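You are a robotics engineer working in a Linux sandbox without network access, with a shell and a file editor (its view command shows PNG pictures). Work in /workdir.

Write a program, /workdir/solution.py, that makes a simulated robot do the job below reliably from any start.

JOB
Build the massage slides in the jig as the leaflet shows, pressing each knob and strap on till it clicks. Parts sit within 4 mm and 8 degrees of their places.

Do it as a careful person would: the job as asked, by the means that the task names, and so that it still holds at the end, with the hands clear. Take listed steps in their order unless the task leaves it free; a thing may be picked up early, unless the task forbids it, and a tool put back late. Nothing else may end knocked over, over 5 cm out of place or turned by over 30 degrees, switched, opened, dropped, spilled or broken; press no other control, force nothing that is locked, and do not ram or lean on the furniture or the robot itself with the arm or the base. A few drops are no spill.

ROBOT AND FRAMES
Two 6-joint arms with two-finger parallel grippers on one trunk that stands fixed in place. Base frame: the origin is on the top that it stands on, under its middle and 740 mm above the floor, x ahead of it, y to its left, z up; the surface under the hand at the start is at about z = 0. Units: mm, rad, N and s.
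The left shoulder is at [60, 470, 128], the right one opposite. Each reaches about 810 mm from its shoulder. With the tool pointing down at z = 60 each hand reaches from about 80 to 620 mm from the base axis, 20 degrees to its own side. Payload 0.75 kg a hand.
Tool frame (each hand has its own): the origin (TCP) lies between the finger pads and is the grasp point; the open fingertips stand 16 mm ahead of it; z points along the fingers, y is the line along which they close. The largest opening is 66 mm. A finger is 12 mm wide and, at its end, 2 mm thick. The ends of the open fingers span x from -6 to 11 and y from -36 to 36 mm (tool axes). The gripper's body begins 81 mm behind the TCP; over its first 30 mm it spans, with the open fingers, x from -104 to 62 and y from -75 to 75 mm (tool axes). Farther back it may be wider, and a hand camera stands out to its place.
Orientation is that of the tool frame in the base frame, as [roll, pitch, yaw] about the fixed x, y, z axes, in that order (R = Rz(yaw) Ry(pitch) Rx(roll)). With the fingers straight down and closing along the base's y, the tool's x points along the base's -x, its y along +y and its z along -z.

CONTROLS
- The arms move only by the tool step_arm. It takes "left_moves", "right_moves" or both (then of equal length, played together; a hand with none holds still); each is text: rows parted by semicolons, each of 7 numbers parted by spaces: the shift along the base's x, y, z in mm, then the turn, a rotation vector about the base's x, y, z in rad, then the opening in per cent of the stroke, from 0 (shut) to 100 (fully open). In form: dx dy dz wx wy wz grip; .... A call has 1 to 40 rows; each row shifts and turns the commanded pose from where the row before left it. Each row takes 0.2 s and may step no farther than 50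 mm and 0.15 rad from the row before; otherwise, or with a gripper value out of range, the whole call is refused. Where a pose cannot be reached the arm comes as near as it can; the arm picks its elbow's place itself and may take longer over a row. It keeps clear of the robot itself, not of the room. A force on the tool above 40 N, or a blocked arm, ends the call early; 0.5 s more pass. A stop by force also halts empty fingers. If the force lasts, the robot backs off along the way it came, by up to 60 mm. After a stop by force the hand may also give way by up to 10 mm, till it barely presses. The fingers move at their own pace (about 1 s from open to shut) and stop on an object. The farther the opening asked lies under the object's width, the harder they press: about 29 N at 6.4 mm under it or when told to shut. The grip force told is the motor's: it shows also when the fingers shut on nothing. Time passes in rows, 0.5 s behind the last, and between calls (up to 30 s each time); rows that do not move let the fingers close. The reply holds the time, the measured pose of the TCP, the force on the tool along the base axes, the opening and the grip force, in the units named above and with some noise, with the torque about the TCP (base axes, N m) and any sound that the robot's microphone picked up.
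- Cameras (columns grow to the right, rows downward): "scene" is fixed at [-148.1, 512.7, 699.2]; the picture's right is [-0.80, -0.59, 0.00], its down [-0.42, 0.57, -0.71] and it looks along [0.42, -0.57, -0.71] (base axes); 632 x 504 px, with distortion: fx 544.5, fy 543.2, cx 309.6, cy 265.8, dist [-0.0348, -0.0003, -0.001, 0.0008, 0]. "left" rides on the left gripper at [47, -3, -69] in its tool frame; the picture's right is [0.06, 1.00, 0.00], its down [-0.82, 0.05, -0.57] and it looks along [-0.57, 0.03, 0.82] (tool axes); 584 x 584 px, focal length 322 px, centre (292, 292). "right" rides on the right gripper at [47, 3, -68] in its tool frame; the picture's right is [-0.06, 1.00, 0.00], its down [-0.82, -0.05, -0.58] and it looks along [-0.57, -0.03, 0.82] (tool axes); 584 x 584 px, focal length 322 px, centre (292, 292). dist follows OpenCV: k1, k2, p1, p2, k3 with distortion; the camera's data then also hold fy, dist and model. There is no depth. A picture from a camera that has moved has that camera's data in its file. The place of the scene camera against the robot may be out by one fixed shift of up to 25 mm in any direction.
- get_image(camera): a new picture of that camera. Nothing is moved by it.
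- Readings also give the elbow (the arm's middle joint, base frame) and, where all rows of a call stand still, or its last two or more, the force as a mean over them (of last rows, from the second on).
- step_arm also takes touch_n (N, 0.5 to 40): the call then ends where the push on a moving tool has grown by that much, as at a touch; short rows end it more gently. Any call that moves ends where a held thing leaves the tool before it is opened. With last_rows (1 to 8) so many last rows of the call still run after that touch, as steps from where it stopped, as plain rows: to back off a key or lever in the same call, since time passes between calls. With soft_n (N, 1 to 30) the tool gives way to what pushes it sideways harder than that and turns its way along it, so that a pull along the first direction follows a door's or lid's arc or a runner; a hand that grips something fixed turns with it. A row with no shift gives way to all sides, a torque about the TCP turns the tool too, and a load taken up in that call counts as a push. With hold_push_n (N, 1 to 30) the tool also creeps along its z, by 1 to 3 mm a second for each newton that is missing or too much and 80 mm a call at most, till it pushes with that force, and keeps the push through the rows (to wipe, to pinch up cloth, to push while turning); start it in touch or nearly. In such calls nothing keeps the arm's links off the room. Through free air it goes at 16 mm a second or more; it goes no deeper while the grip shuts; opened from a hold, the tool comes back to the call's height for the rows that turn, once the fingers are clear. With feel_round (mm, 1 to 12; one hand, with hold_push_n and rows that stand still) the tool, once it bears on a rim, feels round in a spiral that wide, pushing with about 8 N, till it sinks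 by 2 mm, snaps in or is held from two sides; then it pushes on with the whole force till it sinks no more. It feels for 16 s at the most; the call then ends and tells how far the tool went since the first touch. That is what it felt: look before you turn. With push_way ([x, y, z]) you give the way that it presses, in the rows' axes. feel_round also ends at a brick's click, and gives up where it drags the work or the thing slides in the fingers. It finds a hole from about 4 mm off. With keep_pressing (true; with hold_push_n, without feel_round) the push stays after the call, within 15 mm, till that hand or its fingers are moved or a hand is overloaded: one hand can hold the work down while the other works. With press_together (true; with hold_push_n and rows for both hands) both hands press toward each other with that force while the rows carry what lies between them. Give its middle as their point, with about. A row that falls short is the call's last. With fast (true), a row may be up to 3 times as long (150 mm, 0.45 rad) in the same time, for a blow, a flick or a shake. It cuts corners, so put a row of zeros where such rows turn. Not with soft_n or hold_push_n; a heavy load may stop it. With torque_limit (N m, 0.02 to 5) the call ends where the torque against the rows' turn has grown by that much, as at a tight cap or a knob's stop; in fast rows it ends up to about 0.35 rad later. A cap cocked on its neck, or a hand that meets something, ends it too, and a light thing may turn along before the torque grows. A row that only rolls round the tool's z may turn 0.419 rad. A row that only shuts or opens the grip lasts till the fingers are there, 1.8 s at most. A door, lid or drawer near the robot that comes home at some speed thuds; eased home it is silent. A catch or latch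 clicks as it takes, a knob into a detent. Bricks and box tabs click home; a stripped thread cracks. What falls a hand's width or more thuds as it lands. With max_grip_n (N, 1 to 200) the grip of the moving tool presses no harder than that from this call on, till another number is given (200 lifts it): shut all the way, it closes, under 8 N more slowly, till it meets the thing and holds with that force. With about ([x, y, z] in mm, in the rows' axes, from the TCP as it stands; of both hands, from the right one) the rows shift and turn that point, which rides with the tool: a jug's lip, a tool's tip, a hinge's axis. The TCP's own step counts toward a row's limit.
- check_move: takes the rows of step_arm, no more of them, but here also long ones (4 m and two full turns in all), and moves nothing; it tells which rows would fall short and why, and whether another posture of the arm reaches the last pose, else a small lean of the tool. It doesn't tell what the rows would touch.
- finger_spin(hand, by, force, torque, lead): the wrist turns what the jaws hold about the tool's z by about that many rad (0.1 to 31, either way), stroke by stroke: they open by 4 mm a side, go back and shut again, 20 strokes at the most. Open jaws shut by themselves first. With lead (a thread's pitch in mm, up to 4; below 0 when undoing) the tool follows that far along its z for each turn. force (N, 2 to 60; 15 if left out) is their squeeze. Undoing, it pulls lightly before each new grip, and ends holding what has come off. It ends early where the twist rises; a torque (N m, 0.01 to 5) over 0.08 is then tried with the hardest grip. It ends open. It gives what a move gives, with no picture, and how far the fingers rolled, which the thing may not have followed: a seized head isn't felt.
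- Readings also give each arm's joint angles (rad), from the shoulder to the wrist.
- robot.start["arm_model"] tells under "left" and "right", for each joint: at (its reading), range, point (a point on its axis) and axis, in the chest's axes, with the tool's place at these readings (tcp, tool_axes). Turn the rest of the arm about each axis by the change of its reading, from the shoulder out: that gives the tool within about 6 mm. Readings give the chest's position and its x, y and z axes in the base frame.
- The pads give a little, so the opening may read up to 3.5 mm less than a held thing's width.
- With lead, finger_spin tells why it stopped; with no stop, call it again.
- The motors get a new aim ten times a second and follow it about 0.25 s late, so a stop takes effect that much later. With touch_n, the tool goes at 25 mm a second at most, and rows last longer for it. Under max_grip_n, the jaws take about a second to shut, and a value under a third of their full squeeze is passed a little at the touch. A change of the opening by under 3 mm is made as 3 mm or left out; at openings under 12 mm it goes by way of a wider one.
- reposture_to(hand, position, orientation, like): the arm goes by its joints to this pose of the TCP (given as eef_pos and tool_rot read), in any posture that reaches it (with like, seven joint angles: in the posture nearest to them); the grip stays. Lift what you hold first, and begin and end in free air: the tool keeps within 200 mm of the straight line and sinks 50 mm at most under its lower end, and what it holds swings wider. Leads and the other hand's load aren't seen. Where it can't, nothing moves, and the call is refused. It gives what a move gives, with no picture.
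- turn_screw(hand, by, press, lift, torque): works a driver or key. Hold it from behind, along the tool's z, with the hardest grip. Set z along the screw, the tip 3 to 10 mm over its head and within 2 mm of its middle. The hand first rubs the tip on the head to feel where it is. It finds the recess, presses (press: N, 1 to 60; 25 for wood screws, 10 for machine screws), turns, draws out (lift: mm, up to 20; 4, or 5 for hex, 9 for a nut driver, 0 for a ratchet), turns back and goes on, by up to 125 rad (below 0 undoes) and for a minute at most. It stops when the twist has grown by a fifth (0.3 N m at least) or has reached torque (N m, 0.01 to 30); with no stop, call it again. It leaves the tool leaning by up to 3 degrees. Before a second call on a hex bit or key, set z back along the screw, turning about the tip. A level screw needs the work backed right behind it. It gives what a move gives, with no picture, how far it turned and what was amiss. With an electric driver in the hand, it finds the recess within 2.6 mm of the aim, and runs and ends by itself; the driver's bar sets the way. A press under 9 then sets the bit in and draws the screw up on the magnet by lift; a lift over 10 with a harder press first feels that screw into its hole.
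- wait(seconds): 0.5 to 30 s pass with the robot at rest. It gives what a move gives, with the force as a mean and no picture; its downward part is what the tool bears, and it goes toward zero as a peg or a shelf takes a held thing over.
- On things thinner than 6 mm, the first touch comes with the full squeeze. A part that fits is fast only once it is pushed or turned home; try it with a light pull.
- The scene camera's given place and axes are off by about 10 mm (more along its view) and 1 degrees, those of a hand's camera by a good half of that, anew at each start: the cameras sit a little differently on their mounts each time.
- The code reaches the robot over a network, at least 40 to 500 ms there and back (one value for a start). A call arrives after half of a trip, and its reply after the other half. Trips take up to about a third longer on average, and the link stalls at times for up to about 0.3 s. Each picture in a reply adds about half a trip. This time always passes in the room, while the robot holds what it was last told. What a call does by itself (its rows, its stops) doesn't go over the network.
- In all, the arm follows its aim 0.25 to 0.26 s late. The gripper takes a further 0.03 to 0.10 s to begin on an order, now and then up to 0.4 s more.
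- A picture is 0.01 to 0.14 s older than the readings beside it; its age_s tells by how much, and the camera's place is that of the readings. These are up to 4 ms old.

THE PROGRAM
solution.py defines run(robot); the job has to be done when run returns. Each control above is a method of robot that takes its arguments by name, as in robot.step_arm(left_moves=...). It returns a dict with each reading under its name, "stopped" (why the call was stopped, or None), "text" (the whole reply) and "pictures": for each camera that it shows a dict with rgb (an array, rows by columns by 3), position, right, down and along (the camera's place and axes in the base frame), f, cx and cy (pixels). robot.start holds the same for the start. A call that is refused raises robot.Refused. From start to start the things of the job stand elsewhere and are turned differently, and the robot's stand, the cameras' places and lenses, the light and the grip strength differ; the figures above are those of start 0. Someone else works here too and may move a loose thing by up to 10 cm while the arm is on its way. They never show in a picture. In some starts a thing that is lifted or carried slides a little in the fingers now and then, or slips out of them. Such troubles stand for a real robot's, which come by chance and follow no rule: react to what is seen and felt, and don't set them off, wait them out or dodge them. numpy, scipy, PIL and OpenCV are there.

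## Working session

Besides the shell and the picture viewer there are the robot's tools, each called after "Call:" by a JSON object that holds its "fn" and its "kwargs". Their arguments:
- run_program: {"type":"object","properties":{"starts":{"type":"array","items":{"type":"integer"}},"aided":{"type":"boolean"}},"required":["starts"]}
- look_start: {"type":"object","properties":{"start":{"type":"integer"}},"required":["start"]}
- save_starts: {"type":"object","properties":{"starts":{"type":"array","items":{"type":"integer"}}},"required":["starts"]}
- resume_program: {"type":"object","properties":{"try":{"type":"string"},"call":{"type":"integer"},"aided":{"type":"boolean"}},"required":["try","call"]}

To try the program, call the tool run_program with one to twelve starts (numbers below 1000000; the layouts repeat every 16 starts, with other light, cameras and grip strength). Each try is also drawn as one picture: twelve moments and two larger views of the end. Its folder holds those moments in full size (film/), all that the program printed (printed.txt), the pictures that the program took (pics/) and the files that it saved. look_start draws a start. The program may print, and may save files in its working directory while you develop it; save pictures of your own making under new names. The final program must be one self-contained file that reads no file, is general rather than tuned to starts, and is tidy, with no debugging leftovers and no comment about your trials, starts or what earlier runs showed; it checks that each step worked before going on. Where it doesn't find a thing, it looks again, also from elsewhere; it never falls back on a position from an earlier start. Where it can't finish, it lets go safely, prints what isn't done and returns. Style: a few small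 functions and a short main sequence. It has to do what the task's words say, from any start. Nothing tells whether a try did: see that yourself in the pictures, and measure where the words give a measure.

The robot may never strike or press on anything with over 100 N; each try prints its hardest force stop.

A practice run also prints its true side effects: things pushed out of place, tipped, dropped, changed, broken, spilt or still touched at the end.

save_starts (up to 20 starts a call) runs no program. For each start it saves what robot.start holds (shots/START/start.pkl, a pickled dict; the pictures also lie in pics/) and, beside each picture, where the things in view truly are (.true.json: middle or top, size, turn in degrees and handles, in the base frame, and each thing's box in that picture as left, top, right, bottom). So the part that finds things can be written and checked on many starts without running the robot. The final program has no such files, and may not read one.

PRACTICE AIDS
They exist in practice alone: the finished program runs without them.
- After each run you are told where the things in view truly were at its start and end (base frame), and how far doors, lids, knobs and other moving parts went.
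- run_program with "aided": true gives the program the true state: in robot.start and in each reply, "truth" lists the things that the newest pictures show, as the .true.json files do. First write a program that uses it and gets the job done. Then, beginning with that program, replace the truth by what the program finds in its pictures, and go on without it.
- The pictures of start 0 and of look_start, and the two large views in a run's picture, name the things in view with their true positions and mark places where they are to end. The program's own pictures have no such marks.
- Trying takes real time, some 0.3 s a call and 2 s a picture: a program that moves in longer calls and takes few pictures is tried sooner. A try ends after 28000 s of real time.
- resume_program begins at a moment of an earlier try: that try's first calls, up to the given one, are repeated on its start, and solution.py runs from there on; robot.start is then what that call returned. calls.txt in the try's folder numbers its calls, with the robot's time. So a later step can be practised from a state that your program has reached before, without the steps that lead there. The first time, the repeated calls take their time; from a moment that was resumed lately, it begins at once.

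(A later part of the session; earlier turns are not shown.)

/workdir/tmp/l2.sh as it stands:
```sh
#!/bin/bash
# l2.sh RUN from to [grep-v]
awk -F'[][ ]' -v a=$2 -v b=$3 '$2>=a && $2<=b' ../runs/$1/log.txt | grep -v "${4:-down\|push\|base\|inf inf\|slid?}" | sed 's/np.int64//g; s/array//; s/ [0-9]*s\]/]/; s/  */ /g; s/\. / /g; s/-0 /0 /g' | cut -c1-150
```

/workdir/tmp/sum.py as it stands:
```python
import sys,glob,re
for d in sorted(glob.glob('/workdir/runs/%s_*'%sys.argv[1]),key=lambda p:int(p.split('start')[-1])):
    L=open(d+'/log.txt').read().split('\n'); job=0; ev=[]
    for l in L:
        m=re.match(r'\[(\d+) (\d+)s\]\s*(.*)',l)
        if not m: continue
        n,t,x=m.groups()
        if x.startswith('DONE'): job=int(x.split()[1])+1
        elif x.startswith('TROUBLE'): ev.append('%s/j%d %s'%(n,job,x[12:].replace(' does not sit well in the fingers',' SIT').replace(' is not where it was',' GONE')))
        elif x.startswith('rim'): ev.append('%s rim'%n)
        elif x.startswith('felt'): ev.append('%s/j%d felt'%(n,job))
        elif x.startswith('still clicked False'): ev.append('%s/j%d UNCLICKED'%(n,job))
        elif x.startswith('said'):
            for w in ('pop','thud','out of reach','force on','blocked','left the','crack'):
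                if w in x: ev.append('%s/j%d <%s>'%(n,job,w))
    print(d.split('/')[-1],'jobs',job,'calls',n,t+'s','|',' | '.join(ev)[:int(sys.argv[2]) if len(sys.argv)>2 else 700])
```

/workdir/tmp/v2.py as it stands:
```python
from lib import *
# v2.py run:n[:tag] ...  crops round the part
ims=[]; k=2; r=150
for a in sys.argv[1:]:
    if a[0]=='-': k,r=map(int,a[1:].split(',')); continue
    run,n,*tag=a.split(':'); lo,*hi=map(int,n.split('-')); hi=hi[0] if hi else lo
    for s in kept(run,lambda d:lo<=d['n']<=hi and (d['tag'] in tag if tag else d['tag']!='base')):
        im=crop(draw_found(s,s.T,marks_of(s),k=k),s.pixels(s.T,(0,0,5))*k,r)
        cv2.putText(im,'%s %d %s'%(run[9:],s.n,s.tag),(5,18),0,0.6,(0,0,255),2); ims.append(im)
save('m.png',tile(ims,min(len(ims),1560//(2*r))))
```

Call:
{"fn": "run_program", "kwargs": {"starts": [64,65,66,67,69,70,71,73,75,76,77,78], "aided": true}}

```text
start 64: the program ran to its end; ended at 2911 s after 1181 calls; force stops 0; side effects: none; picture: runs/025_start64/film.png
truly, at the start (base frame, mm): left-foot massage sole middle [277.0, 312.0, 15.0], turned 94.0 degrees; right-foot massage sole middle [358.0, -502.0, 15.0], turned 77.0 degrees; large red knob middle [299.0, 129.0, 12.0], turned -99.0 degrees; ribbed green knob middle [347.0, 121.0, 11.0], turned -99.0 degrees; small white knob middle [307.0, 176.0, 11.0], turned -99.0 degrees; ribbed green knob middle [260.0, 184.0, 11.0], turned -99.0 degrees; large red knob middle [205.0, 144.0, 12.0], turned -99.0 degrees; ribbed green knob middle [252.0, 137.0, 11.0], turned -99.0 degrees; large red knob middle [354.0, 168.0, 12.0], turned -99.0 degrees; small white knob middle [212.0, 192.0, 11.0], turned -99.0 degrees; sandal strap middle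 [606.0, 232.0, 26.0], turned 15.0 degrees; large red knob middle [313.0, -344.0, 12.0], turned -103.0 degrees; ribbed green knob middle [231.0, -275.0, 11.0], turned -103.0 degrees; small white knob middle [220.0, -321.0, 11.0], turned -103.0 degrees; ribbed green knob middle [278.0, -286.0, 11.0], turned -103.0 degrees; large red knob middle [266.0, -333.0, 12.0], turned -103.0 degrees
truly, at the end (base frame, mm): left-foot massage sole middle [319.0, -45.0, 24.0], turned -90.0 degrees; right-foot massage sole middle [319.0, -156.0, 24.0], turned -90.0 degrees; ribbed green knob middle [328.0, -41.0, 39.0], turned -100.0 degrees; ribbed green knob middle [261.0, -44.0, 39.0], turned 36.0 degrees; large red knob middle [225.0, -44.0, 39.0], turned -100.0 degrees; large red knob middle [403.0, -61.0, 39.0], turned -165.0 degrees; small white knob middle [295.0, -48.0, 38.0], turned 111.0 degrees; sandal strap middle [360.0, -45.0, 53.0], turned -90.0 degrees; ribbed green knob middle [261.0, -156.0, 39.0], turned -103.0 degrees; small white knob middle [295.0, -152.0, 38.0], turned -119.0 degrees; large red knob middle [225.0, -155.0, 39.0], turned -77.0 degrees; ribbed green knob middle [328.0, -160.0, 39.0], turned -162.0 degrees; large red knob middle [403.0, -141.0, 39.0], turned -92.0 degrees; sandal strap middle [360.0, -156.0, 53.0], turned 89.0 degrees; heart charm middle [264.0, 565.0, 15.0], turned -110.0 degrees; star charm middle [316.0, 565.0, 15.0], turned -65.0 degrees
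Trying again: the green knob was stopped on its way down.
Trying again: the right arm was stopped.
Trying again: the green knob was stopped on its way down.
Trying again: the left arm was stopped.
Trying again: the right arm was stopped.
Trying again: the right arm was stopped.
Trying again: the right arm was stopped.
Trying again: the strap was stopped on its way down.
all done

start 65: the program ran to its end; ended at 2871 s after 1352 calls; force stops 0; side effects: none; picture: runs/025_start65/film.png
truly, at the start (base frame, mm): left-foot massage sole middle [266.0, 386.0, 15.0], turned -58.0 degrees; right-foot massage sole middle [249.0, -486.0, 15.0], turned 162.0 degrees; large red knob middle [245.0, 142.0, 12.0], turned -77.0 degrees; ribbed green knob middle [292.0, 153.0, 11.0], turned -77.0 degrees; small white knob middle [235.0, 189.0, 11.0], turned -77.0 degrees; ribbed green knob middle [188.0, 179.0, 11.0], turned -77.0 degrees; large red knob middle [152.0, 121.0, 12.0], turned -77.0 degrees; ribbed green knob middle [199.0, 132.0, 11.0], turned -77.0 degrees; large red knob middle [282.0, 200.0, 12.0], turned -77.0 degrees; small white knob middle [141.0, 168.0, 11.0], turned -77.0 degrees; sandal strap middle [567.0, 186.0, 26.0], turned 121.0 degrees; large red knob middle [312.0, -289.0, 12.0], turned -95.0 degrees; ribbed green knob middle [220.0, -232.0, 11.0], turned -95.0 degrees; small white knob middle [216.0, -280.0, 11.0], turned -95.0 degrees; ribbed green knob middle [268.0, -236.0, 11.0], turned -95.0 degrees; large red knob middle [264.0, -284.0, 12.0], turned -95.0 degrees
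truly, at the end (base frame, mm): left-foot massage sole middle [319.0, 5.0, 24.0], turned -90.0 degrees; right-foot massage sole middle [353.0, -133.0, 31.0], turned -95.0 degrees; large red knob middle [362.0, -12.0, 39.0], turned 160.0 degrees; ribbed green knob middle [362.0, 22.0, 39.0], turned -62.0 degrees; small white knob middle [399.0, 23.0, 38.0], turned -61.0 degrees; ribbed green knob middle [261.0, 5.0, 39.0], turned -60.0 degrees; large red knob middle [225.0, 5.0, 39.0], turned -77.0 degrees; ribbed green knob middle [328.0, 9.0, 39.0], turned -75.0 degrees; large red knob middle [403.0, -11.0, 39.0], turned -61.0 degrees; small white knob middle [295.0, 1.0, 38.0], turned -46.0 degrees; sandal strap middle [567.0, 186.0, 26.0], turned 121.0 degrees; large red knob middle [397.0, -120.0, 46.0], turned -83.0 degrees; ribbed green knob middle [295.0, -128.0, 46.0], turned -133.0 degrees; small white knob middle [329.0, -127.0, 45.0], turned -82.0 degrees; ribbed green knob middle [362.0, -138.0, 46.0], turned -87.0 degrees; large red knob middle [259.0, -125.0, 46.0], turned 174.0 degrees
Trying again: the left arm was stopped.
Trying again: the right arm was stopped.
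Trying again: the left arm was stopped.
Trying again: the right arm was stopped.
Trying again: the white knob is not where it was.
Trying again: the strap is not where it was.
Trying again: the strap did not click.
Trying again: the strap has been moved.
Trying again: the right sole is not seen under the strap.
Trying again: the strap is not where it was.
Trying again: the right sole is not seen under the strap.
Trying again: the right sole is not seen under the strap.
Trying again: the right sole is not seen under the strap.
Trying again: the right sole is not seen under the strap.
Trying again: the right sole is not seen under the strap.
Trying again: the right sole is not seen under the strap.
Trying again: the right sole is not seen under the strap.
Trying again: the right sole is not seen under the strap.
Trying again: the right sole is not seen under the strap.
Trying again: the right arm was stopped.
Trying again: the right sole is not seen under the strap.
Trying again: the right sole is not seen under the strap.
Trying again: the right sole is not seen under the strap.
Trying again: the right sole is not seen under the strap.
Trying again: the right sole is not seen under the strap.
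Trying again: the right sole is not seen under the strap.
Trying again: the right sole is not seen under the strap.
Trying again: the right arm was stopped.
Trying again: the right sole is not seen under the strap.
Trying again: the right sole is not seen under the strap.
Trouble('a strap could not be put in its place')

start 66: the program ran to its end; ended at 1869 s after 789 calls; force stops 8, the hardest at 49 N; side effects: none; picture: runs/025_start66/film.png
truly, at the start (base frame, mm): left-foot massage sole middle [125.0, 228.0, 15.0], turned -100.0 degrees; right-foot massage sole middle [333.0, -581.0, 15.0], turned -84.0 degrees; large red knob middle [326.0, 44.0, 12.0], turned -92.0 degrees; ribbed green knob middle [374.0, 43.0, 11.0], turned -92.0 degrees; small white knob middle [327.0, 92.0, 11.0], turned -92.0 degrees; ribbed green knob middle [279.0, 94.0, 11.0], turned -92.0 degrees; large red knob middle [230.0, 47.0, 12.0], turned -92.0 degrees; ribbed green knob middle [278.0, 46.0, 11.0], turned -92.0 degrees; large red knob middle [375.0, 91.0, 12.0], turned -92.0 degrees; small white knob middle [231.0, 95.0, 11.0], turned -92.0 degrees; sandal strap middle [447.0, 292.0, 26.0], turned -124.0 degrees; large red knob middle [301.0, -387.0, 12.0], turned -86.0 degrees; ribbed green knob middle [202.0, -346.0, 11.0], turned -86.0 degrees; small white knob middle [205.0, -394.0, 11.0], turned -86.0 degrees; ribbed green knob middle [250.0, -343.0, 11.0], turned -86.0 degrees; large red knob middle [253.0, -391.0, 12.0], turned -86.0 degrees
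truly, at the end (base frame, mm): left-foot massage sole middle [246.0, -620.0, 15.0], turned 168.0 degrees; right-foot massage sole middle [319.0, -207.0, 24.0], turned -90.0 degrees; large red knob middle [221.0, -658.0, 30.0], turned 150.0 degrees; ribbed green knob middle [254.0, -665.0, 30.0], turned 164.0 degrees; small white knob middle [327.0, 92.0, 11.0], turned -92.0 degrees; ribbed green knob middle [249.0, -629.0, 30.0], turned 138.0 degrees; large red knob middle [266.0, -528.0, 30.0], turned 154.0 degrees; ribbed green knob middle [258.0, -563.0, 30.0], turned 137.0 degrees; large red knob middle [214.0, -699.0, 30.0], turned 120.0 degrees; small white knob middle [231.0, 95.0, 11.0], turned -92.0 degrees; sandal strap middle [447.0, 292.0, 26.0], turned -124.0 degrees; large red knob middle [362.0, -190.0, 39.0], turned -72.0 degrees; ribbed green knob middle [261.0, -207.0, 39.0], turned -71.0 degrees; small white knob middle [216.0, -389.0, 11.0], turned -86.0 degrees; ribbed green knob middle [328.0, -211.0, 39.0], turned -81.0 degrees; large red knob middle [225.0, -207.0, 39.0], turned -113.0 degrees
Trying again: the right sole was stopped on its way down.
Trying again: the right sole was stopped on its way down.
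Trying again: the right arm was stopped.
Trying again: the right arm was stopped.
Trying again: the fingers shut beside the red knob.
Trying again: the fingers shut beside the red knob.
Trying again: the red knob has been moved.
Trying again: the red knob has been moved.
Trying again: the right arm was stopped.
Trying again: the green knob has been moved.
Trying again: the green knob has been moved.
Trying again: the green knob was stopped on its way down.
Trying again: the right arm was stopped.
Trying again: the green knob is not where it was.
Trying again: the right arm was stopped.
Trying again: the green knob is not where it was.
Trying again: the green knob is not where it was.
Trying again: the green knob is not where it was.
Trying again: the green knob has been moved.
Trying again: the green knob has been moved.
Trying again: the green knob has been moved.
Trying again: the green knob has been moved.
Trying again: the right arm was stopped.
Trying again: the green knob has been moved.
Trying again: the green knob has been moved.
Trying again: the green knob is not where it was.
Trying again: the green knob has been moved.
Trying again: the green knob has been moved.
Trying again: the right arm was stopped.
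Trying again: the green knob has been moved.
Trying again: the green knob is not where it was.
Trying again: the green knob is not where it was.
Trying again: the green knob is not where it was.
Trying again: the right arm was stopped.
Trying again: the green knob has been moved.
Trying again: the green knob is not where it was.
Trying again: the green knob has been moved.
Trying again: the right arm was stopped.
Trying again: the green knob has been moved.
Trying again: the green knob is not where it was.
Trying again: the right arm was stopped.
Trouble('a green knob could not be put in its place')

start 67: the program ran to its end; ended at 2854 s after 1320 calls; force stops 0; side effects: none; picture: runs/025_start67/film.png
truly, at the start (base frame, mm): left-foot massage sole middle [203.0, 292.0, 15.0], turned -95.0 degrees; right-foot massage sole middle [431.0, -547.0, 15.0], turned 68.0 degrees; large red knob middle [206.0, 79.0, 12.0], turned -78.0 degrees; ribbed green knob middle [253.0, 89.0, 11.0], turned -78.0 degrees; small white knob middle [197.0, 126.0, 11.0], turned -78.0 degrees; ribbed green knob middle [150.0, 116.0, 11.0], turned -78.0 degrees; large red knob middle [112.0, 60.0, 12.0], turned -78.0 degrees; ribbed green knob middle [159.0, 69.0, 11.0], turned -78.0 degrees; large red knob middle [244.0, 136.0, 12.0], turned -78.0 degrees; small white knob middle [103.0, 107.0, 11.0], turned -78.0 degrees; sandal strap middle [553.0, 210.0, 26.0], turned 172.0 degrees; large red knob middle [292.0, -357.0, 12.0], turned -69.0 degrees; ribbed green knob middle [185.0, -347.0, 11.0], turned -69.0 degrees; small white knob middle [202.0, -392.0, 11.0], turned -69.0 degrees; ribbed green knob middle [230.0, -330.0, 11.0], turned -69.0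 degrees; large red knob middle [247.0, -375.0, 12.0], turned -69.0 degrees
truly, at the end (base frame, mm): left-foot massage sole middle [319.0, -43.0, 24.0], turned -90.0 degrees; right-foot massage sole middle [320.0, -157.0, 24.0], turned -90.0 degrees; ribbed green knob middle [328.0, -39.0, 39.0], turned 117.0 degrees; small white knob middle [399.0, -25.0, 38.0], turned -61.0 degrees; large red knob middle [225.0, -43.0, 39.0], turned -96.0 degrees; ribbed green knob middle [261.0, -43.0, 39.0], turned -167.0 degrees; large red knob middle [403.0, -59.0, 39.0], turned 87.0 degrees; small white knob middle [295.0, -47.0, 38.0], turned 150.0 degrees; sandal strap middle [360.0, -43.0, 53.0], turned 90.0 degrees; large red knob middle [404.0, -142.0, 39.0], turned 179.0 degrees; ribbed green knob middle [262.0, -157.0, 39.0], turned -69.0 degrees; small white knob middle [296.0, -153.0, 38.0], turned -56.0 degrees; ribbed green knob middle [329.0, -161.0, 39.0], turned -69.0 degrees; large red knob middle [226.0, -157.0, 39.0], turned -41.0 degrees; small white knob middle [400.0, -176.0, 38.0], turned -55.0 degrees; sandal strap middle [361.0, -158.0, 53.0], turned 90.0 degrees
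Trying again: the left arm was stopped.
Trying again: the right arm was stopped.
Trying again: the right arm was stopped.
Trying again: the red knob has been moved.
Trying again: the red knob did not click.
Trying again: the red knob has been moved.
Trying again: the red knob was stopped on its way down.
Trying again: the right arm was stopped.
Trying again: the fingers shut beside the red knob.
Trying again: the right arm was stopped.
Trying again: the right arm was stopped.
Trying again: the green knob did not click.
Trying again: the fingers shut beside the green knob.
Trying again: the fingers shut beside the green knob.
Trying again: the left arm was stopped.
Trying again: the left arm was stopped.
all done

start 69: the program ran to its end; ended at 2032 s after 928 calls; force stops 0; side effects: none; picture: runs/025_start69/film.png
truly, at the start (base frame, mm): left-foot massage sole middle [296.0, 90.0, 15.0], turned -70.0 degrees; right-foot massage sole middle [217.0, -741.0, 15.0], turned 35.0 degrees; large red knob middle [266.0, -117.0, 12.0], turned -84.0 degrees; ribbed green knob middle [314.0, -112.0, 11.0], turned -84.0 degrees; small white knob middle [261.0, -69.0, 11.0], turned -84.0 degrees; ribbed green knob middle [213.0, -75.0, 11.0], turned -84.0 degrees; large red knob middle [171.0, -128.0, 12.0], turned -84.0 degrees; ribbed green knob middle [218.0, -122.0, 11.0], turned -84.0 degrees; large red knob middle [309.0, -64.0, 12.0], turned -84.0 degrees; small white knob middle [165.0, -80.0, 11.0], turned -84.0 degrees; sandal strap middle [546.0, 51.0, 26.0], turned 91.0 degrees; large red knob middle [348.0, -527.0, 12.0], turned -92.0 degrees; ribbed green knob middle [253.0, -477.0, 11.0], turned -92.0 degrees; small white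 knob middle [252.0, -525.0, 11.0], turned -92.0 degrees; ribbed green knob middle [301.0, -478.0, 11.0], turned -92.0 degrees; large red knob middle [300.0, -526.0, 12.0], turned -92.0 degrees
truly, at the end (base frame, mm): left-foot massage sole middle [319.0, -244.0, 24.0], turned -90.0 degrees; right-foot massage sole middle [318.0, -356.0, 24.0], turned -90.0 degrees; large red knob middle [362.0, -262.0, 39.0], turned -116.0 degrees; ribbed green knob middle [261.0, -244.0, 39.0], turned -111.0 degrees; large red knob middle [225.0, -244.0, 39.0], turned -95.0 degrees; ribbed green knob middle [328.0, -240.0, 39.0], turned -143.0 degrees; small white knob middle [295.0, -248.0, 38.0], turned -130.0 degrees; sandal strap middle [360.0, -245.0, 53.0], turned -90.0 degrees; ribbed green knob middle [260.0, -356.0, 39.0], turned -63.0 degrees; small white knob middle [294.0, -352.0, 38.0], turned -46.0 degrees; ribbed green knob middle [327.0, -360.0, 39.0], turned -61.0 degrees; large red knob middle [224.0, -356.0, 39.0], turned -45.0 degrees; ribbed green knob middle [361.0, -373.0, 39.0], turned -137.0 degrees; large red knob middle [402.0, -340.0, 39.0], turned -62.0 degrees; small white knob middle [398.0, -374.0, 38.0], turned -60.0 degrees; sandal strap middle [359.0, -356.0, 53.0], turned 90.0 degrees
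Trying again: the right arm was stopped.
Trying again: the right arm was stopped.
Trying again: the right arm was stopped.
Trying again: the right arm was stopped.
Trying again: the right arm was stopped.
all done

start 70: the program ran to its end; ended at 2532 s after 1106 calls; force stops 2, the hardest at 48 N; side effects: none; picture: runs/025_start70/film.png
truly, at the start (base frame, mm): left-foot massage sole middle [386.0, 217.0, 15.0], turned -34.0 degrees; right-foot massage sole middle [245.0, -644.0, 15.0], turned 79.0 degrees; large red knob middle [299.0, -21.0, 12.0], turned -88.0 degrees; ribbed green knob middle [347.0, -18.0, 11.0], turned -88.0 degrees; small white knob middle [297.0, 27.0, 11.0], turned -88.0 degrees; ribbed green knob middle [249.0, 25.0, 11.0], turned -88.0 degrees; large red knob middle [203.0, -25.0, 12.0], turned -88.0 degrees; ribbed green knob middle [251.0, -23.0, 11.0], turned -88.0 degrees; large red knob middle [345.0, 30.0, 12.0], turned -88.0 degrees; small white knob middle [201.0, 23.0, 11.0], turned -88.0 degrees; sandal strap middle [571.0, 166.0, 26.0], turned 156.0 degrees; large red knob middle [343.0, -422.0, 12.0], turned -83.0 degrees; ribbed green knob middle [242.0, -386.0, 11.0], turned -83.0 degrees; small white knob middle [247.0, -434.0, 11.0], turned -83.0 degrees; ribbed green knob middle [289.0, -380.0, 11.0], turned -83.0 degrees; large red knob middle [295.0, -428.0, 12.0], turned -83.0 degrees
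truly, at the end (base frame, mm): left-foot massage sole middle [319.0, -145.0, 24.0], turned -90.0 degrees; right-foot massage sole middle [319.0, -255.0, 24.0], turned -90.0 degrees; large red knob middle [362.0, -162.0, 39.0], turned -101.0 degrees; ribbed green knob middle [328.0, -141.0, 39.0], turned -117.0 degrees; large red knob middle [225.0, -144.0, 39.0], turned -100.0 degrees; ribbed green knob middle [261.0, -144.0, 39.0], turned -102.0 degrees; small white knob middle [295.0, -148.0, 38.0], turned -117.0 degrees; sandal strap middle [360.0, -145.0, 53.0], turned 90.0 degrees; ribbed green knob middle [261.0, -255.0, 39.0], turned -54.0 degrees; small white knob middle [295.0, -251.0, 38.0], turned -51.0 degrees; ribbed green knob middle [328.0, -259.0, 39.0], turned -68.0 degrees; large red knob middle [225.0, -256.0, 39.0], turned -171.0 degrees; large red knob middle [403.0, -239.0, 39.0], turned -66.0 degrees; sandal strap middle [360.0, -255.0, 53.0], turned 91.0 degrees; charm rack middle [315.0, 440.0, 7.0], turned -90.0 degrees; right knob tray middle [315.0, -402.0, 4.0], turned -83.0 degrees
Trying again: the right sole was stopped on its way down.
Trying again: the right arm was stopped.
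Trying again: the right arm was stopped.
Trying again: the right arm was stopped.
Trying again: the white knob has been moved.
Trying again: the white knob is not where it was.
Trying again: the white knob does not sit well in the fingers.
Trying again: the white knob has been moved.
Trying again: the white knob is not where it was.
Trying again: the white knob is not where it was.
Trying again: the white knob is not where it was.
Trying again: the white knob is not where it was.
Trying again: the fingers shut beside the white knob.
Trying again: the fingers shut beside the white knob.
Trying again: the white knob was stopped on its way down.
Trying again: the white knob is not where it was.
Trying again: the white knob is not where it was.
Trying again: the white knob was stopped on its way down.
Trying again: the fingers shut beside the white knob.
Trying again: the left arm was stopped.
all done

start 71: the program ran to its end; ended at 2053 s after 903 calls; force stops 0; side effects: none; picture: runs/025_start71/film.png
truly, at the start (base frame, mm): left-foot massage sole middle [263.0, 324.0, 15.0], turned -98.0 degrees; right-foot massage sole middle [331.0, -553.0, 15.0], turned 9.0 degrees; large red knob middle [371.0, 120.0, 12.0], turned -99.0 degrees; ribbed green knob middle [418.0, 112.0, 11.0], turned -99.0 degrees; small white knob middle [379.0, 167.0, 11.0], turned -99.0 degrees; ribbed green knob middle [331.0, 175.0, 11.0], turned -99.0 degrees; large red knob middle [276.0, 135.0, 12.0], turned -99.0 degrees; ribbed green knob middle [323.0, 128.0, 11.0], turned -99.0 degrees; large red knob middle [426.0, 159.0, 12.0], turned -99.0 degrees; small white knob middle [284.0, 183.0, 11.0], turned -99.0 degrees; sandal strap middle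 [548.0, 177.0, 26.0], turned -1.0 degrees; large red knob middle [297.0, -332.0, 12.0], turned -92.0 degrees; ribbed green knob middle [203.0, -281.0, 11.0], turned -92.0 degrees; small white knob middle [201.0, -329.0, 11.0], turned -92.0 degrees; ribbed green knob middle [251.0, -283.0, 11.0], turned -92.0 degrees; large red knob middle [249.0, -331.0, 12.0], turned -92.0 degrees
truly, at the end (base frame, mm): left-foot massage sole middle [319.0, -44.0, 24.0], turned -90.0 degrees; right-foot massage sole middle [319.0, -157.0, 24.0], turned -91.0 degrees; small white knob middle [399.0, -26.0, 38.0], turned -114.0 degrees; ribbed green knob middle [328.0, -40.0, 39.0], turned 110.0 degrees; large red knob middle [225.0, -44.0, 39.0], turned -113.0 degrees; ribbed green knob middle [261.0, -44.0, 39.0], turned -68.0 degrees; large red knob middle [403.0, -60.0, 39.0], turned -174.0 degrees; small white knob middle [295.0, -48.0, 38.0], turned -159.0 degrees; sandal strap middle [360.0, -44.0, 53.0], turned 90.0 degrees; ribbed green knob middle [261.0, -157.0, 39.0], turned -108.0 degrees; small white knob middle [295.0, -153.0, 38.0], turned -93.0 degrees; ribbed green knob middle [328.0, -161.0, 39.0], turned -92.0 degrees; large red knob middle [225.0, -156.0, 39.0], turned -70.0 degrees; large red knob middle [403.0, -142.0, 39.0], turned -78.0 degrees; small white knob middle [399.0, -176.0, 38.0], turned -66.0 degrees; sandal strap middle [360.0, -157.0, 53.0], turned 90.0 degrees
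Trying again: the right arm was stopped.
Trying again: the right arm was stopped.
Trying again: the strap is not where it was.
Trying again: the right arm was stopped.
Trying again: the left arm was stopped.
Trying again: the strap has been moved.
Trying again: the right arm was stopped.
all done

start 73: the program ran to its end; ended at 2011 s after 808 calls; force stops 0; side effects: none; picture: runs/025_start73/film.png
truly, at the start (base frame, mm): left-foot massage sole middle [350.0, 450.0, 15.0], turned 58.0 degrees; right-foot massage sole middle [272.0, -390.0, 15.0], turned 63.0 degrees; large red knob middle [246.0, 175.0, 12.0], turned -94.0 degrees; ribbed green knob middle [294.0, 171.0, 11.0], turned -94.0 degrees; small white knob middle [250.0, 223.0, 11.0], turned -94.0 degrees; ribbed green knob middle [202.0, 226.0, 11.0], turned -94.0 degrees; large red knob middle [150.0, 182.0, 12.0], turned -94.0 degrees; ribbed green knob middle [198.0, 178.0, 11.0], turned -94.0 degrees; large red knob middle [298.0, 219.0, 12.0], turned -94.0 degrees; small white knob middle [154.0, 230.0, 11.0], turned -94.0 degrees; sandal strap middle [482.0, 266.0, 26.0], turned 173.0 degrees; large red knob middle [354.0, -226.0, 12.0], turned -93.0 degrees; ribbed green knob middle [261.0, -173.0, 11.0], turned -93.0 degrees; small white knob middle [258.0, -221.0, 11.0], turned -93.0 degrees; ribbed green knob middle [308.0, -176.0, 11.0], turned -93.0 degrees; large red knob middle [306.0, -224.0, 12.0], turned -93.0 degrees
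truly, at the end (base frame, mm): left-foot massage sole middle [319.0, 57.0, 24.0], turned -90.0 degrees; right-foot massage sole middle [319.0, -57.0, 24.0], turned -90.0 degrees; small white knob middle [399.0, 75.0, 38.0], turned -95.0 degrees; ribbed green knob middle [328.0, 61.0, 39.0], turned -94.0 degrees; large red knob middle [225.0, 56.0, 39.0], turned -79.0 degrees; ribbed green knob middle [261.0, 57.0, 39.0], turned -81.0 degrees; large red knob middle [403.0, 41.0, 39.0], turned -94.0 degrees; small white knob middle [295.0, 53.0, 38.0], turned 47.0 degrees; sandal strap middle [360.0, 57.0, 53.0], turned -89.0 degrees; large red knob middle [362.0, -40.0, 39.0], turned -79.0 degrees; ribbed green knob middle [261.0, -57.0, 39.0], turned -107.0 degrees; small white knob middle [295.0, -53.0, 38.0], turned -92.0 degrees; ribbed green knob middle [328.0, -61.0, 39.0], turned -79.0 degrees; large red knob middle [225.0, -57.0, 39.0], turned -78.0 degrees; large red knob middle [403.0, -41.0, 39.0], turned -82.0 degrees; small white knob middle [399.0, -75.0, 38.0], turned -77.0 degrees
Trying again: the right arm was stopped.
Trying again: the right arm was stopped.
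Trying again: the right arm was stopped.
Trying again: the white knob was stopped on its way down.
Trying again: the left arm was stopped.
all done

start 75: the program ran to its end; ended at 3658 s after 913 calls; force stops 0; side effects: none; picture: runs/025_start75/film.png
truly, at the start (base frame, mm): left-foot massage sole middle [235.0, 293.0, 15.0], turned -79.0 degrees; right-foot massage sole middle [332.0, -589.0, 15.0], turned -18.0 degrees; large red knob middle [316.0, 103.0, 12.0], turned -87.0 degrees; ribbed green knob middle [364.0, 105.0, 11.0], turned -87.0 degrees; small white knob middle [313.0, 151.0, 11.0], turned -87.0 degrees; ribbed green knob middle [265.0, 148.0, 11.0], turned -87.0 degrees; large red knob middle [220.0, 97.0, 12.0], turned -87.0 degrees; ribbed green knob middle [268.0, 100.0, 11.0], turned -87.0 degrees; large red knob middle [361.0, 153.0, 12.0], turned -87.0 degrees; small white knob middle [218.0, 145.0, 11.0], turned -87.0 degrees; sandal strap middle [460.0, 242.0, 26.0], turned 92.0 degrees; large red knob middle [305.0, -361.0, 12.0], turned -81.0 degrees; small white knob middle [210.0, -376.0, 11.0], turned -81.0 degrees; ribbed green knob middle [250.0, -321.0, 11.0], turned -81.0 degrees; large red knob middle [257.0, -368.0, 12.0], turned -81.0 degrees; ribbed green knob middle [297.0, -313.0, 11.0], turned -81.0 degrees
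truly, at the end (base frame, mm): left-foot massage sole middle [319.0, -45.0, 24.0], turned -90.0 degrees; right-foot massage sole middle [438.0, -303.0, 23.0], turned -143.0 degrees; large red knob middle [362.0, -62.0, 39.0], turned -130.0 degrees; ribbed green knob middle [362.0, -28.0, 39.0], turned -73.0 degrees; small white knob middle [313.0, 150.0, 11.0], turned -87.0 degrees; ribbed green knob middle [261.0, -45.0, 39.0], turned -74.0 degrees; large red knob middle [225.0, -45.0, 39.0], turned -102.0 degrees; ribbed green knob middle [328.0, -41.0, 39.0], turned -87.0 degrees; large red knob middle [403.0, -61.0, 39.0], turned -74.0 degrees; small white knob middle [218.0, 145.0, 11.0], turned -87.0 degrees; sandal strap middle [460.0, 242.0, 26.0], turned 92.0 degrees; large red knob middle [477.0, -328.0, 36.0], turned -105.0 degrees; small white knob middle [426.0, -283.0, 39.0], turned -133.0 degrees; ribbed green knob middle [440.0, -314.0, 37.0], turned -118.0 degrees; ribbed green knob middle [451.0, -349.0, 35.0], turned -116.0 degrees; large red knob middle [502.0, -361.0, 34.0], turned 13.0 degrees
Trying again: the left arm was stopped.
Trying again: the left arm was stopped.
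Trying again: the right arm was stopped.
Trying again: the red knob was stopped on its way down.
Trying again: the white knob was stopped on its way down.
Trying again: the white knob is not where it was.
Trying again: the white knob is not where it was.
Trying again: the white knob is not where it was.
Trying again: the white knob is not where it was.
Trying again: the white knob is not where it was.
Trying again: the white knob is not where it was.
Trying again: the white knob is not where it was.
Trying again: the white knob is not where it was.
Trying again: the white knob is not where it was.
Trying again: the white knob is not where it was.
Trying again: the white knob is not where it was.
Trying again: the white knob is not where it was.
Trying again: the white knob is not where it was.
Trying again: the white knob is not where it was.
Trying again: the white knob is not where it was.
Trying again: the white knob is not where it was.
Trying again: the white knob is not where it was.
Trying again: the white knob is not where it was.
Trying again: the white knob is not where it was.
Trying again: the white knob is not where it was.
Trying again: the white knob is not where it was.
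Trying again: the white knob is not where it was.
Trying again: the white knob is not where it was.
Trying again: the white knob is not where it was.
Trying again: the white knob is not where it was.
Trying again: the white knob is not where it was.
Trying again: the white knob is not where it was.
Trying again: the white knob is not where it was.
Trouble('a white knob could not be put in its place')

start 76: the program ran to its end; ended at 1773 s after 866 calls; force stops 0; side effects: none; picture: runs/025_start76/film.png
truly, at the start (base frame, mm): left-foot massage sole middle [327.0, 230.0, 15.0], turned 47.0 degrees; right-foot massage sole middle [183.0, -601.0, 15.0], turned -81.0 degrees; large red knob middle [378.0, -3.0, 12.0], turned -93.0 degrees; ribbed green knob middle [426.0, -5.0, 11.0], turned -93.0 degrees; small white knob middle [380.0, 45.0, 11.0], turned -93.0 degrees; ribbed green knob middle [332.0, 48.0, 11.0], turned -93.0 degrees; large red knob middle [282.0, 2.0, 12.0], turned -93.0 degrees; ribbed green knob middle [330.0, 0.0, 11.0], turned -93.0 degrees; large red knob middle [428.0, 43.0, 12.0], turned -93.0 degrees; small white knob middle [284.0, 50.0, 11.0], turned -93.0 degrees; sandal strap middle [558.0, 98.0, 26.0], turned -71.0 degrees; large red knob middle [319.0, -424.0, 12.0], turned -95.0 degrees; ribbed green knob middle [228.0, -368.0, 11.0], turned -95.0 degrees; small white knob middle [224.0, -416.0, 11.0], turned -95.0 degrees; ribbed green knob middle [276.0, -372.0, 11.0], turned -95.0 degrees; large red knob middle [272.0, -420.0, 12.0], turned -95.0 degrees
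truly, at the end (base frame, mm): left-foot massage sole middle [320.0, -145.0, 24.0], turned -90.0 degrees; right-foot massage sole middle [320.0, -256.0, 24.0], turned -89.0 degrees; ribbed green knob middle [329.0, -141.0, 39.0], turned 103.0 degrees; large red knob middle [226.0, -145.0, 39.0], turned -95.0 degrees; ribbed green knob middle [262.0, -145.0, 39.0], turned -81.0 degrees; large red knob middle [404.0, -161.0, 39.0], turned -154.0 degrees; small white knob middle [296.0, -149.0, 38.0], turned -109.0 degrees; sandal strap middle [361.0, -145.0, 53.0], turned -89.0 degrees; ribbed green knob middle [262.0, -257.0, 39.0], turned -78.0 degrees; small white knob middle [296.0, -253.0, 38.0], turned 175.0 degrees; ribbed green knob middle [329.0, -260.0, 39.0], turned -93.0 degrees; large red knob middle [226.0, -258.0, 39.0], turned -62.0 degrees; large red knob middle [404.0, -240.0, 39.0], turned -78.0 degrees; small white knob middle [400.0, -274.0, 38.0], turned -49.0 degrees; sandal strap middle [361.0, -256.0, 53.0], turned -89.0 degrees; heart charm middle [264.0, 465.0, 15.0], turned -110.0 degrees
Trying again: the right arm was stopped.
Trying again: the left sole was stopped on its way down.
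Trying again: the right arm was stopped.
Trying again: the right arm was stopped.
Trying again: the green knob was stopped on its way down.
Trying again: the right arm was stopped.
all done

start 77: the program ran to its end; ended at 1637 s after 865 calls; force stops 0; side effects: none; picture: runs/025_start77/film.png
truly, at the start (base frame, mm): left-foot massage sole middle [179.0, 201.0, 15.0], turned 115.0 degrees; right-foot massage sole middle [371.0, -615.0, 15.0], turned -50.0 degrees; large red knob middle [258.0, -9.0, 12.0], turned -79.0 degrees; ribbed green knob middle [305.0, 0.0, 11.0], turned -79.0 degrees; small white knob middle [249.0, 38.0, 11.0], turned -79.0 degrees; ribbed green knob middle [202.0, 28.0, 11.0], turned -79.0 degrees; large red knob middle [164.0, -28.0, 12.0], turned -79.0 degrees; ribbed green knob middle [211.0, -19.0, 11.0], turned -79.0 degrees; large red knob middle [296.0, 47.0, 12.0], turned -79.0 degrees; small white knob middle [155.0, 19.0, 11.0], turned -79.0 degrees; sandal strap middle [407.0, 192.0, 26.0], turned -124.0 degrees; large red knob middle [372.0, -434.0, 12.0], turned -96.0 degrees; ribbed green knob middle [281.0, -377.0, 11.0], turned -96.0 degrees; small white knob middle [276.0, -425.0, 11.0], turned -96.0 degrees; ribbed green knob middle [329.0, -382.0, 11.0], turned -96.0 degrees; large red knob middle [324.0, -429.0, 12.0], turned -96.0 degrees
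truly, at the end (base frame, mm): left-foot massage sole middle [319.0, -145.0, 24.0], turned -90.0 degrees; right-foot massage sole middle [319.0, -257.0, 24.0], turned -90.0 degrees; ribbed green knob middle [261.0, -145.0, 39.0], turned -109.0 degrees; large red knob middle [225.0, -145.0, 39.0], turned -95.0 degrees; ribbed green knob middle [328.0, -141.0, 39.0], turned -125.0 degrees; large red knob middle [403.0, -161.0, 39.0], turned -33.0 degrees; small white knob middle [295.0, -149.0, 38.0], turned -108.0 degrees; sandal strap middle [360.0, -145.0, 53.0], turned 90.0 degrees; ribbed green knob middle [261.0, -257.0, 39.0], turned -66.0 degrees; small white knob middle [295.0, -253.0, 38.0], turned -65.0 degrees; ribbed green knob middle [328.0, -261.0, 39.0], turned -81.0 degrees; large red knob middle [225.0, -256.0, 39.0], turned -65.0 degrees; large red knob middle [403.0, -241.0, 39.0], turned -83.0 degrees; sandal strap middle [360.0, -257.0, 53.0], turned 90.0 degrees; heart charm middle [264.0, 465.0, 15.0], turned -110.0 degrees; star charm middle [316.0, 465.0, 15.0], turned -65.0 degrees
Trying again: the right sole was stopped on its way down.
Trying again: the left arm was stopped.
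Trying again: the right arm was stopped.
Trying again: the right arm was stopped.
Trying again: the right arm was stopped.
Trying again: the right arm was stopped.
all done

start 78: the program ran to its end; ended at 2461 s after 1145 calls; force stops 0; side effects: none; picture: runs/025_start78/film.png
truly, at the start (base frame, mm): left-foot massage sole middle [409.0, 108.0, 15.0], turned -82.0 degrees; right-foot massage sole middle [205.0, -749.0, 15.0], turned -139.0 degrees; large red knob middle [330.0, -86.0, 12.0], turned -82.0 degrees; ribbed green knob middle [378.0, -80.0, 11.0], turned -82.0 degrees; small white knob middle [324.0, -39.0, 11.0], turned -82.0 degrees; ribbed green knob middle [276.0, -45.0, 11.0], turned -82.0 degrees; large red knob middle [235.0, -99.0, 12.0], turned -82.0 degrees; ribbed green knob middle [283.0, -93.0, 11.0], turned -82.0 degrees; large red knob middle [371.0, -33.0, 12.0], turned -82.0 degrees; small white knob middle [229.0, -51.0, 11.0], turned -82.0 degrees; sandal strap middle [561.0, -22.0, 26.0], turned 80.0 degrees; large red knob middle [319.0, -547.0, 12.0], turned -95.0 degrees; ribbed green knob middle [228.0, -490.0, 11.0], turned -95.0 degrees; small white knob middle [223.0, -538.0, 11.0], turned -95.0 degrees; ribbed green knob middle [275.0, -495.0, 11.0], turned -95.0 degrees; large red knob middle [271.0, -542.0, 12.0], turned -95.0 degrees
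truly, at the end (base frame, mm): left-foot massage sole middle [319.0, -245.0, 24.0], turned -90.0 degrees; right-foot massage sole middle [319.0, -356.0, 24.0], turned -90.0 degrees; large red knob middle [362.0, -262.0, 39.0], turned -114.0 degrees; small white knob middle [399.0, -227.0, 38.0], turned -173.0 degrees; ribbed green knob middle [261.0, -244.0, 39.0], turned -97.0 degrees; large red knob middle [225.0, -244.0, 39.0], turned -67.0 degrees; ribbed green knob middle [328.0, -241.0, 39.0], turned -112.0 degrees; large red knob middle [403.0, -261.0, 39.0], turned -114.0 degrees; small white knob middle [295.0, -248.0, 38.0], turned -66.0 degrees; sandal strap middle [360.0, -245.0, 53.0], turned -90.0 degrees; ribbed green knob middle [261.0, -356.0, 39.0], turned -68.0 degrees; small white knob middle [295.0, -352.0, 38.0], turned -172.0 degrees; ribbed green knob middle [328.0, -360.0, 39.0], turned -67.0 degrees; large red knob middle [225.0, -355.0, 39.0], turned -50.0 degrees; ribbed green knob middle [362.0, -373.0, 39.0], turned 49.0 degrees; large red knob middle [403.0, -340.0, 39.0], turned -65.0 degrees
Trying again: the right arm was stopped.
Trying again: the right arm was stopped.
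Trying again: the right arm was stopped.
Trying again: the green knob is not where it was.
Trying again: the right arm was stopped.
Trying again: the white knob was stopped on its way down.
Trying again: the right arm was stopped.
Trying again: the strap was stopped on its way down.
Trying again: the right arm was stopped.
Trying again: the strap is not where it was.
Trying again: the strap was stopped on its way down.
Trying again: the right arm was stopped.
all done
```

```bash
cd /workdir/tmp; python3 sum.py 025 900 | grep "start65\|start66\|start75\|start67\|start70"; grep -c DROP ../runs/025_*/log.txt | tr '\n' ' ' | sed 's/..\/runs\/025_//g; s/\/log.txt//g'
```

```text
025_start65 jobs 18 calls 1351 2194s | 147/j2 left arm was stopped | 167/j2 right arm was stopped | 319 rim | 322/j6 left arm was stopped | 447/j10 right arm was stopped | 557/j14 white knob GONE | 681/j18 strap GONE | 711/j18 strap did not click | 714/j18 <thud> | 728/j18 strap has been moved | 757/j18 right sole is not seen under the strap | 772/j18 strap GONE | 785/j18 right sole is not seen under the strap | 808/j18 right sole is not seen under the strap | 829/j18 right sole is not seen under the strap | 853/j18 right sole is not seen under the strap | 875/j18 right sole is not seen under the strap | 899/j18 right sole is not seen under the strap | 927/j18 right sole is not seen under the strap | 1000/j18 right sole is not seen under the strap | 1022/j18 right sole is not seen under the strap | 1045/j18 right arm was stopped | 1116/j18 right sole is not seen under the strap | 1151/j18 right sole is not seen under the stra
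025_start66 jobs 13 calls 787 1722s | 101/j0 right sole was stopped on its way down | 134/j0 right sole was stopped on its way down | 140/j0 <left the> | 232/j2 <force on> | 232/j2 right arm was stopped | 240/j2 <force on> | 240/j2 right arm was stopped | 250/j2 fingers shut beside the red knob | 265/j2 fingers shut beside the red knob | 322/j3 red knob has been moved | 350/j4 red knob has been moved | 363/j4 right arm was stopped | 497/j8 green knob has been moved | 523/j9 green knob has been moved | 636/j13 green knob was stopped on its way down | 656/j13 right arm was stopped | 668/j13 green knob GONE | 675/j13 <force on> | 675/j13 right arm was stopped | 680/j13 green knob GONE | 684/j13 green knob GONE | 689/j13 green knob GONE | 698/j13 green knob has been moved | 700/j13 green knob has been moved | 702/j13 green knob has been moved | 706/j13 green knob has been moved | 712/j13 <force on> | 712/j13 right arm was stoppe
025_start67 jobs 20 calls 1318 2143s | 119/j1 left arm was stopped | 191/j3 right arm was stopped | 211/j3 right arm was stopped | 246/j4 red knob has been moved | 265 rim | 269 rim | 274 rim | 280 rim | 284 rim | 284/j4 red knob did not click | 298/j4 red knob has been moved | 315/j4 red knob was stopped on its way down | 334/j4 <left the> | 334/j4 right arm was stopped | 494/j6 <left the> | 494/j6 fingers shut beside the red knob | 579/j7 right arm was stopped | 599/j7 right arm was stopped | 733/j11 green knob did not click | 736/j11 <pop> | 840/j11 fingers shut beside the green knob | 858/j11 fingers shut beside the green knob | 905 rim | 1074/j16 left arm was stopped | 1212 rim | 1220 rim | 1252/j19 left arm was stopped
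025_start70 jobs 20 calls 1104 2349s | 98/j0 right sole was stopped on its way down | 196/j2 right arm was stopped | 540/j15 right arm was stopped | 635/j17 right arm was stopped | 651/j17 white knob has been moved | 679/j17 white knob GONE | 690/j17 white knob SIT | 711/j17 white knob has been moved | 714/j17 white knob GONE | 734/j17 white knob GONE | 764/j17 white knob GONE | 770/j17 white knob GONE | 792/j17 fingers shut beside the white knob | 806/j17 fingers shut beside the white knob | 827/j17 <force on> | 827/j17 white knob was stopped on its way down | 845/j17 white knob GONE | 871/j17 white knob GONE | 886/j17 <force on> | 886/j17 white knob was stopped on its way down | 910/j17 fingers shut beside the white knob | 1064/j19 left arm was stopped
025_start75 jobs 15 calls 912 4022s | 123/j1 left arm was stopped | 141/j1 left arm was stopped | 238/j4 right arm was stopped | 412/j7 red knob was stopped on its way down | 666/j15 white knob was stopped on its way down | 692/j15 white knob GONE | 696/j15 white knob GONE | 700/j15 white knob GONE | 706/j15 white knob GONE | 712/j15 white knob GONE | 728/j15 white knob GONE | 732/j15 white knob GONE | 742/j15 white knob GONE | 746/j15 white knob GONE | 758/j15 white knob GONE | 770/j15 white knob GONE | 786/j15 white knob GONE | 790/j15 white knob GONE | 796/j15 white knob GONE | 800/j15 white knob GONE | 804/j15 white knob GONE | 812/j15 white knob GONE | 820/j15 white knob GONE | 838/j15 white knob GONE | 844/j15 white knob GONE | 848/j15 white knob GONE | 852/j15 white knob GONE | 860/j15 white knob GONE | 878/j15 white knob GONE | 884/j15 white knob GONE | 892/j15 white knob GONE | 896/j15 white knob GONE | 912/j15 whit
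start64:11 start65:9 start66:6 start67:11 start69:6 start70:8 start71:6 start73:5 start75:6 start76:7 start77:6 start78:12 
```

```bash
cd /workdir/tmp; ./l2.sh 025_start75 660 712 "push\|inf inf\|slid?\|hunt" | head -60
```

```text
[660] held 1.0 [ 0.09 -0.01 0 0 0 0 ] [ 2.3 -0.05 20.18] open 15.0
[660] base 0.92 148 [ 0.56 0.32 -0.19 0 0 0 ]
[663] held 1.0 [-0.01 -0.02 0 0 0 0 ] [ 2.31 -0.07 20.18] open 15.0
[663] base 0.96 130 [-0.27 -0.22 0.11 0 0 0 ]
[663] DROP [406.9, -171.2, 60.7] 15.0
[666] said: ['heard: snap']
[666] TROUBLE the white knob was stopped on its way down
[673] found white knob [ 403.01 -172.25 37.07] up 1.0 1.0 80 truth None
[675] found white knob [ 402.64 -172.36 37.09] up 1.0 1.0 76 truth None
[675] plan white knob 128 cost 0.4 5.59 grip ((1), (0)) to 98 [ 470 -377.22 0 ] 0.0
[677] lying white knob 1.0 80 [-0.43 -0.47 0.05 0 0 -0.02] truth None
[680] gripped 14.8 [0.5 0.9 7.8] [ 0.61 1 1.34 -0.01 0 0 ]
[682] held 1.0 [-0.24 -0.66 1.93 0 0 0 ] [ 2.18 0.16 16.63] open 14.8
[684] held 1.0 [ 0.01 0.06 0 0 0 0 ] [ 2.14 0.11 16.63] open 14.8
[685] down 20 [ 2.19 0.27 26.7 ] [-0.7 -0.6 6.7]
[686] down 14 [ 2.03 -0.16 25.59] [-7.1 -1.4 19.1]
[690] lying white knob 1.0 80 [-0.65 0.36 0.01 0 0 -0.02] truth None
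[692] TROUBLE the white knob is not where it was
[694] found white knob [ 480.22 -378.64 8.15] up 0.0 0.71 58 truth None
[696] TROUBLE the white knob is not where it was
[698] found white knob [ 427.02 -259.21 8.15] up 0.0 0.74 62 truth (([ -1.02, -23.79, 30.85]), 4)
[700] TROUBLE the white knob is not where it was
[704] found white knob [ 484.19 -388.9 8.16] up 0.0 0.73 64 truth None
[706] TROUBLE the white knob is not where it was
[710] found white knob [ 428.84 -263.84 8.15] up 0.0 0.7 59 truth (([ -2.84, -19.16, 30.85]), 4)
[712] TROUBLE the white knob is not where it was
```

```bash
cd /workdir/tmp; python3 v2.py -1,130 025_start75:660-712
```

```text
(no output)
```

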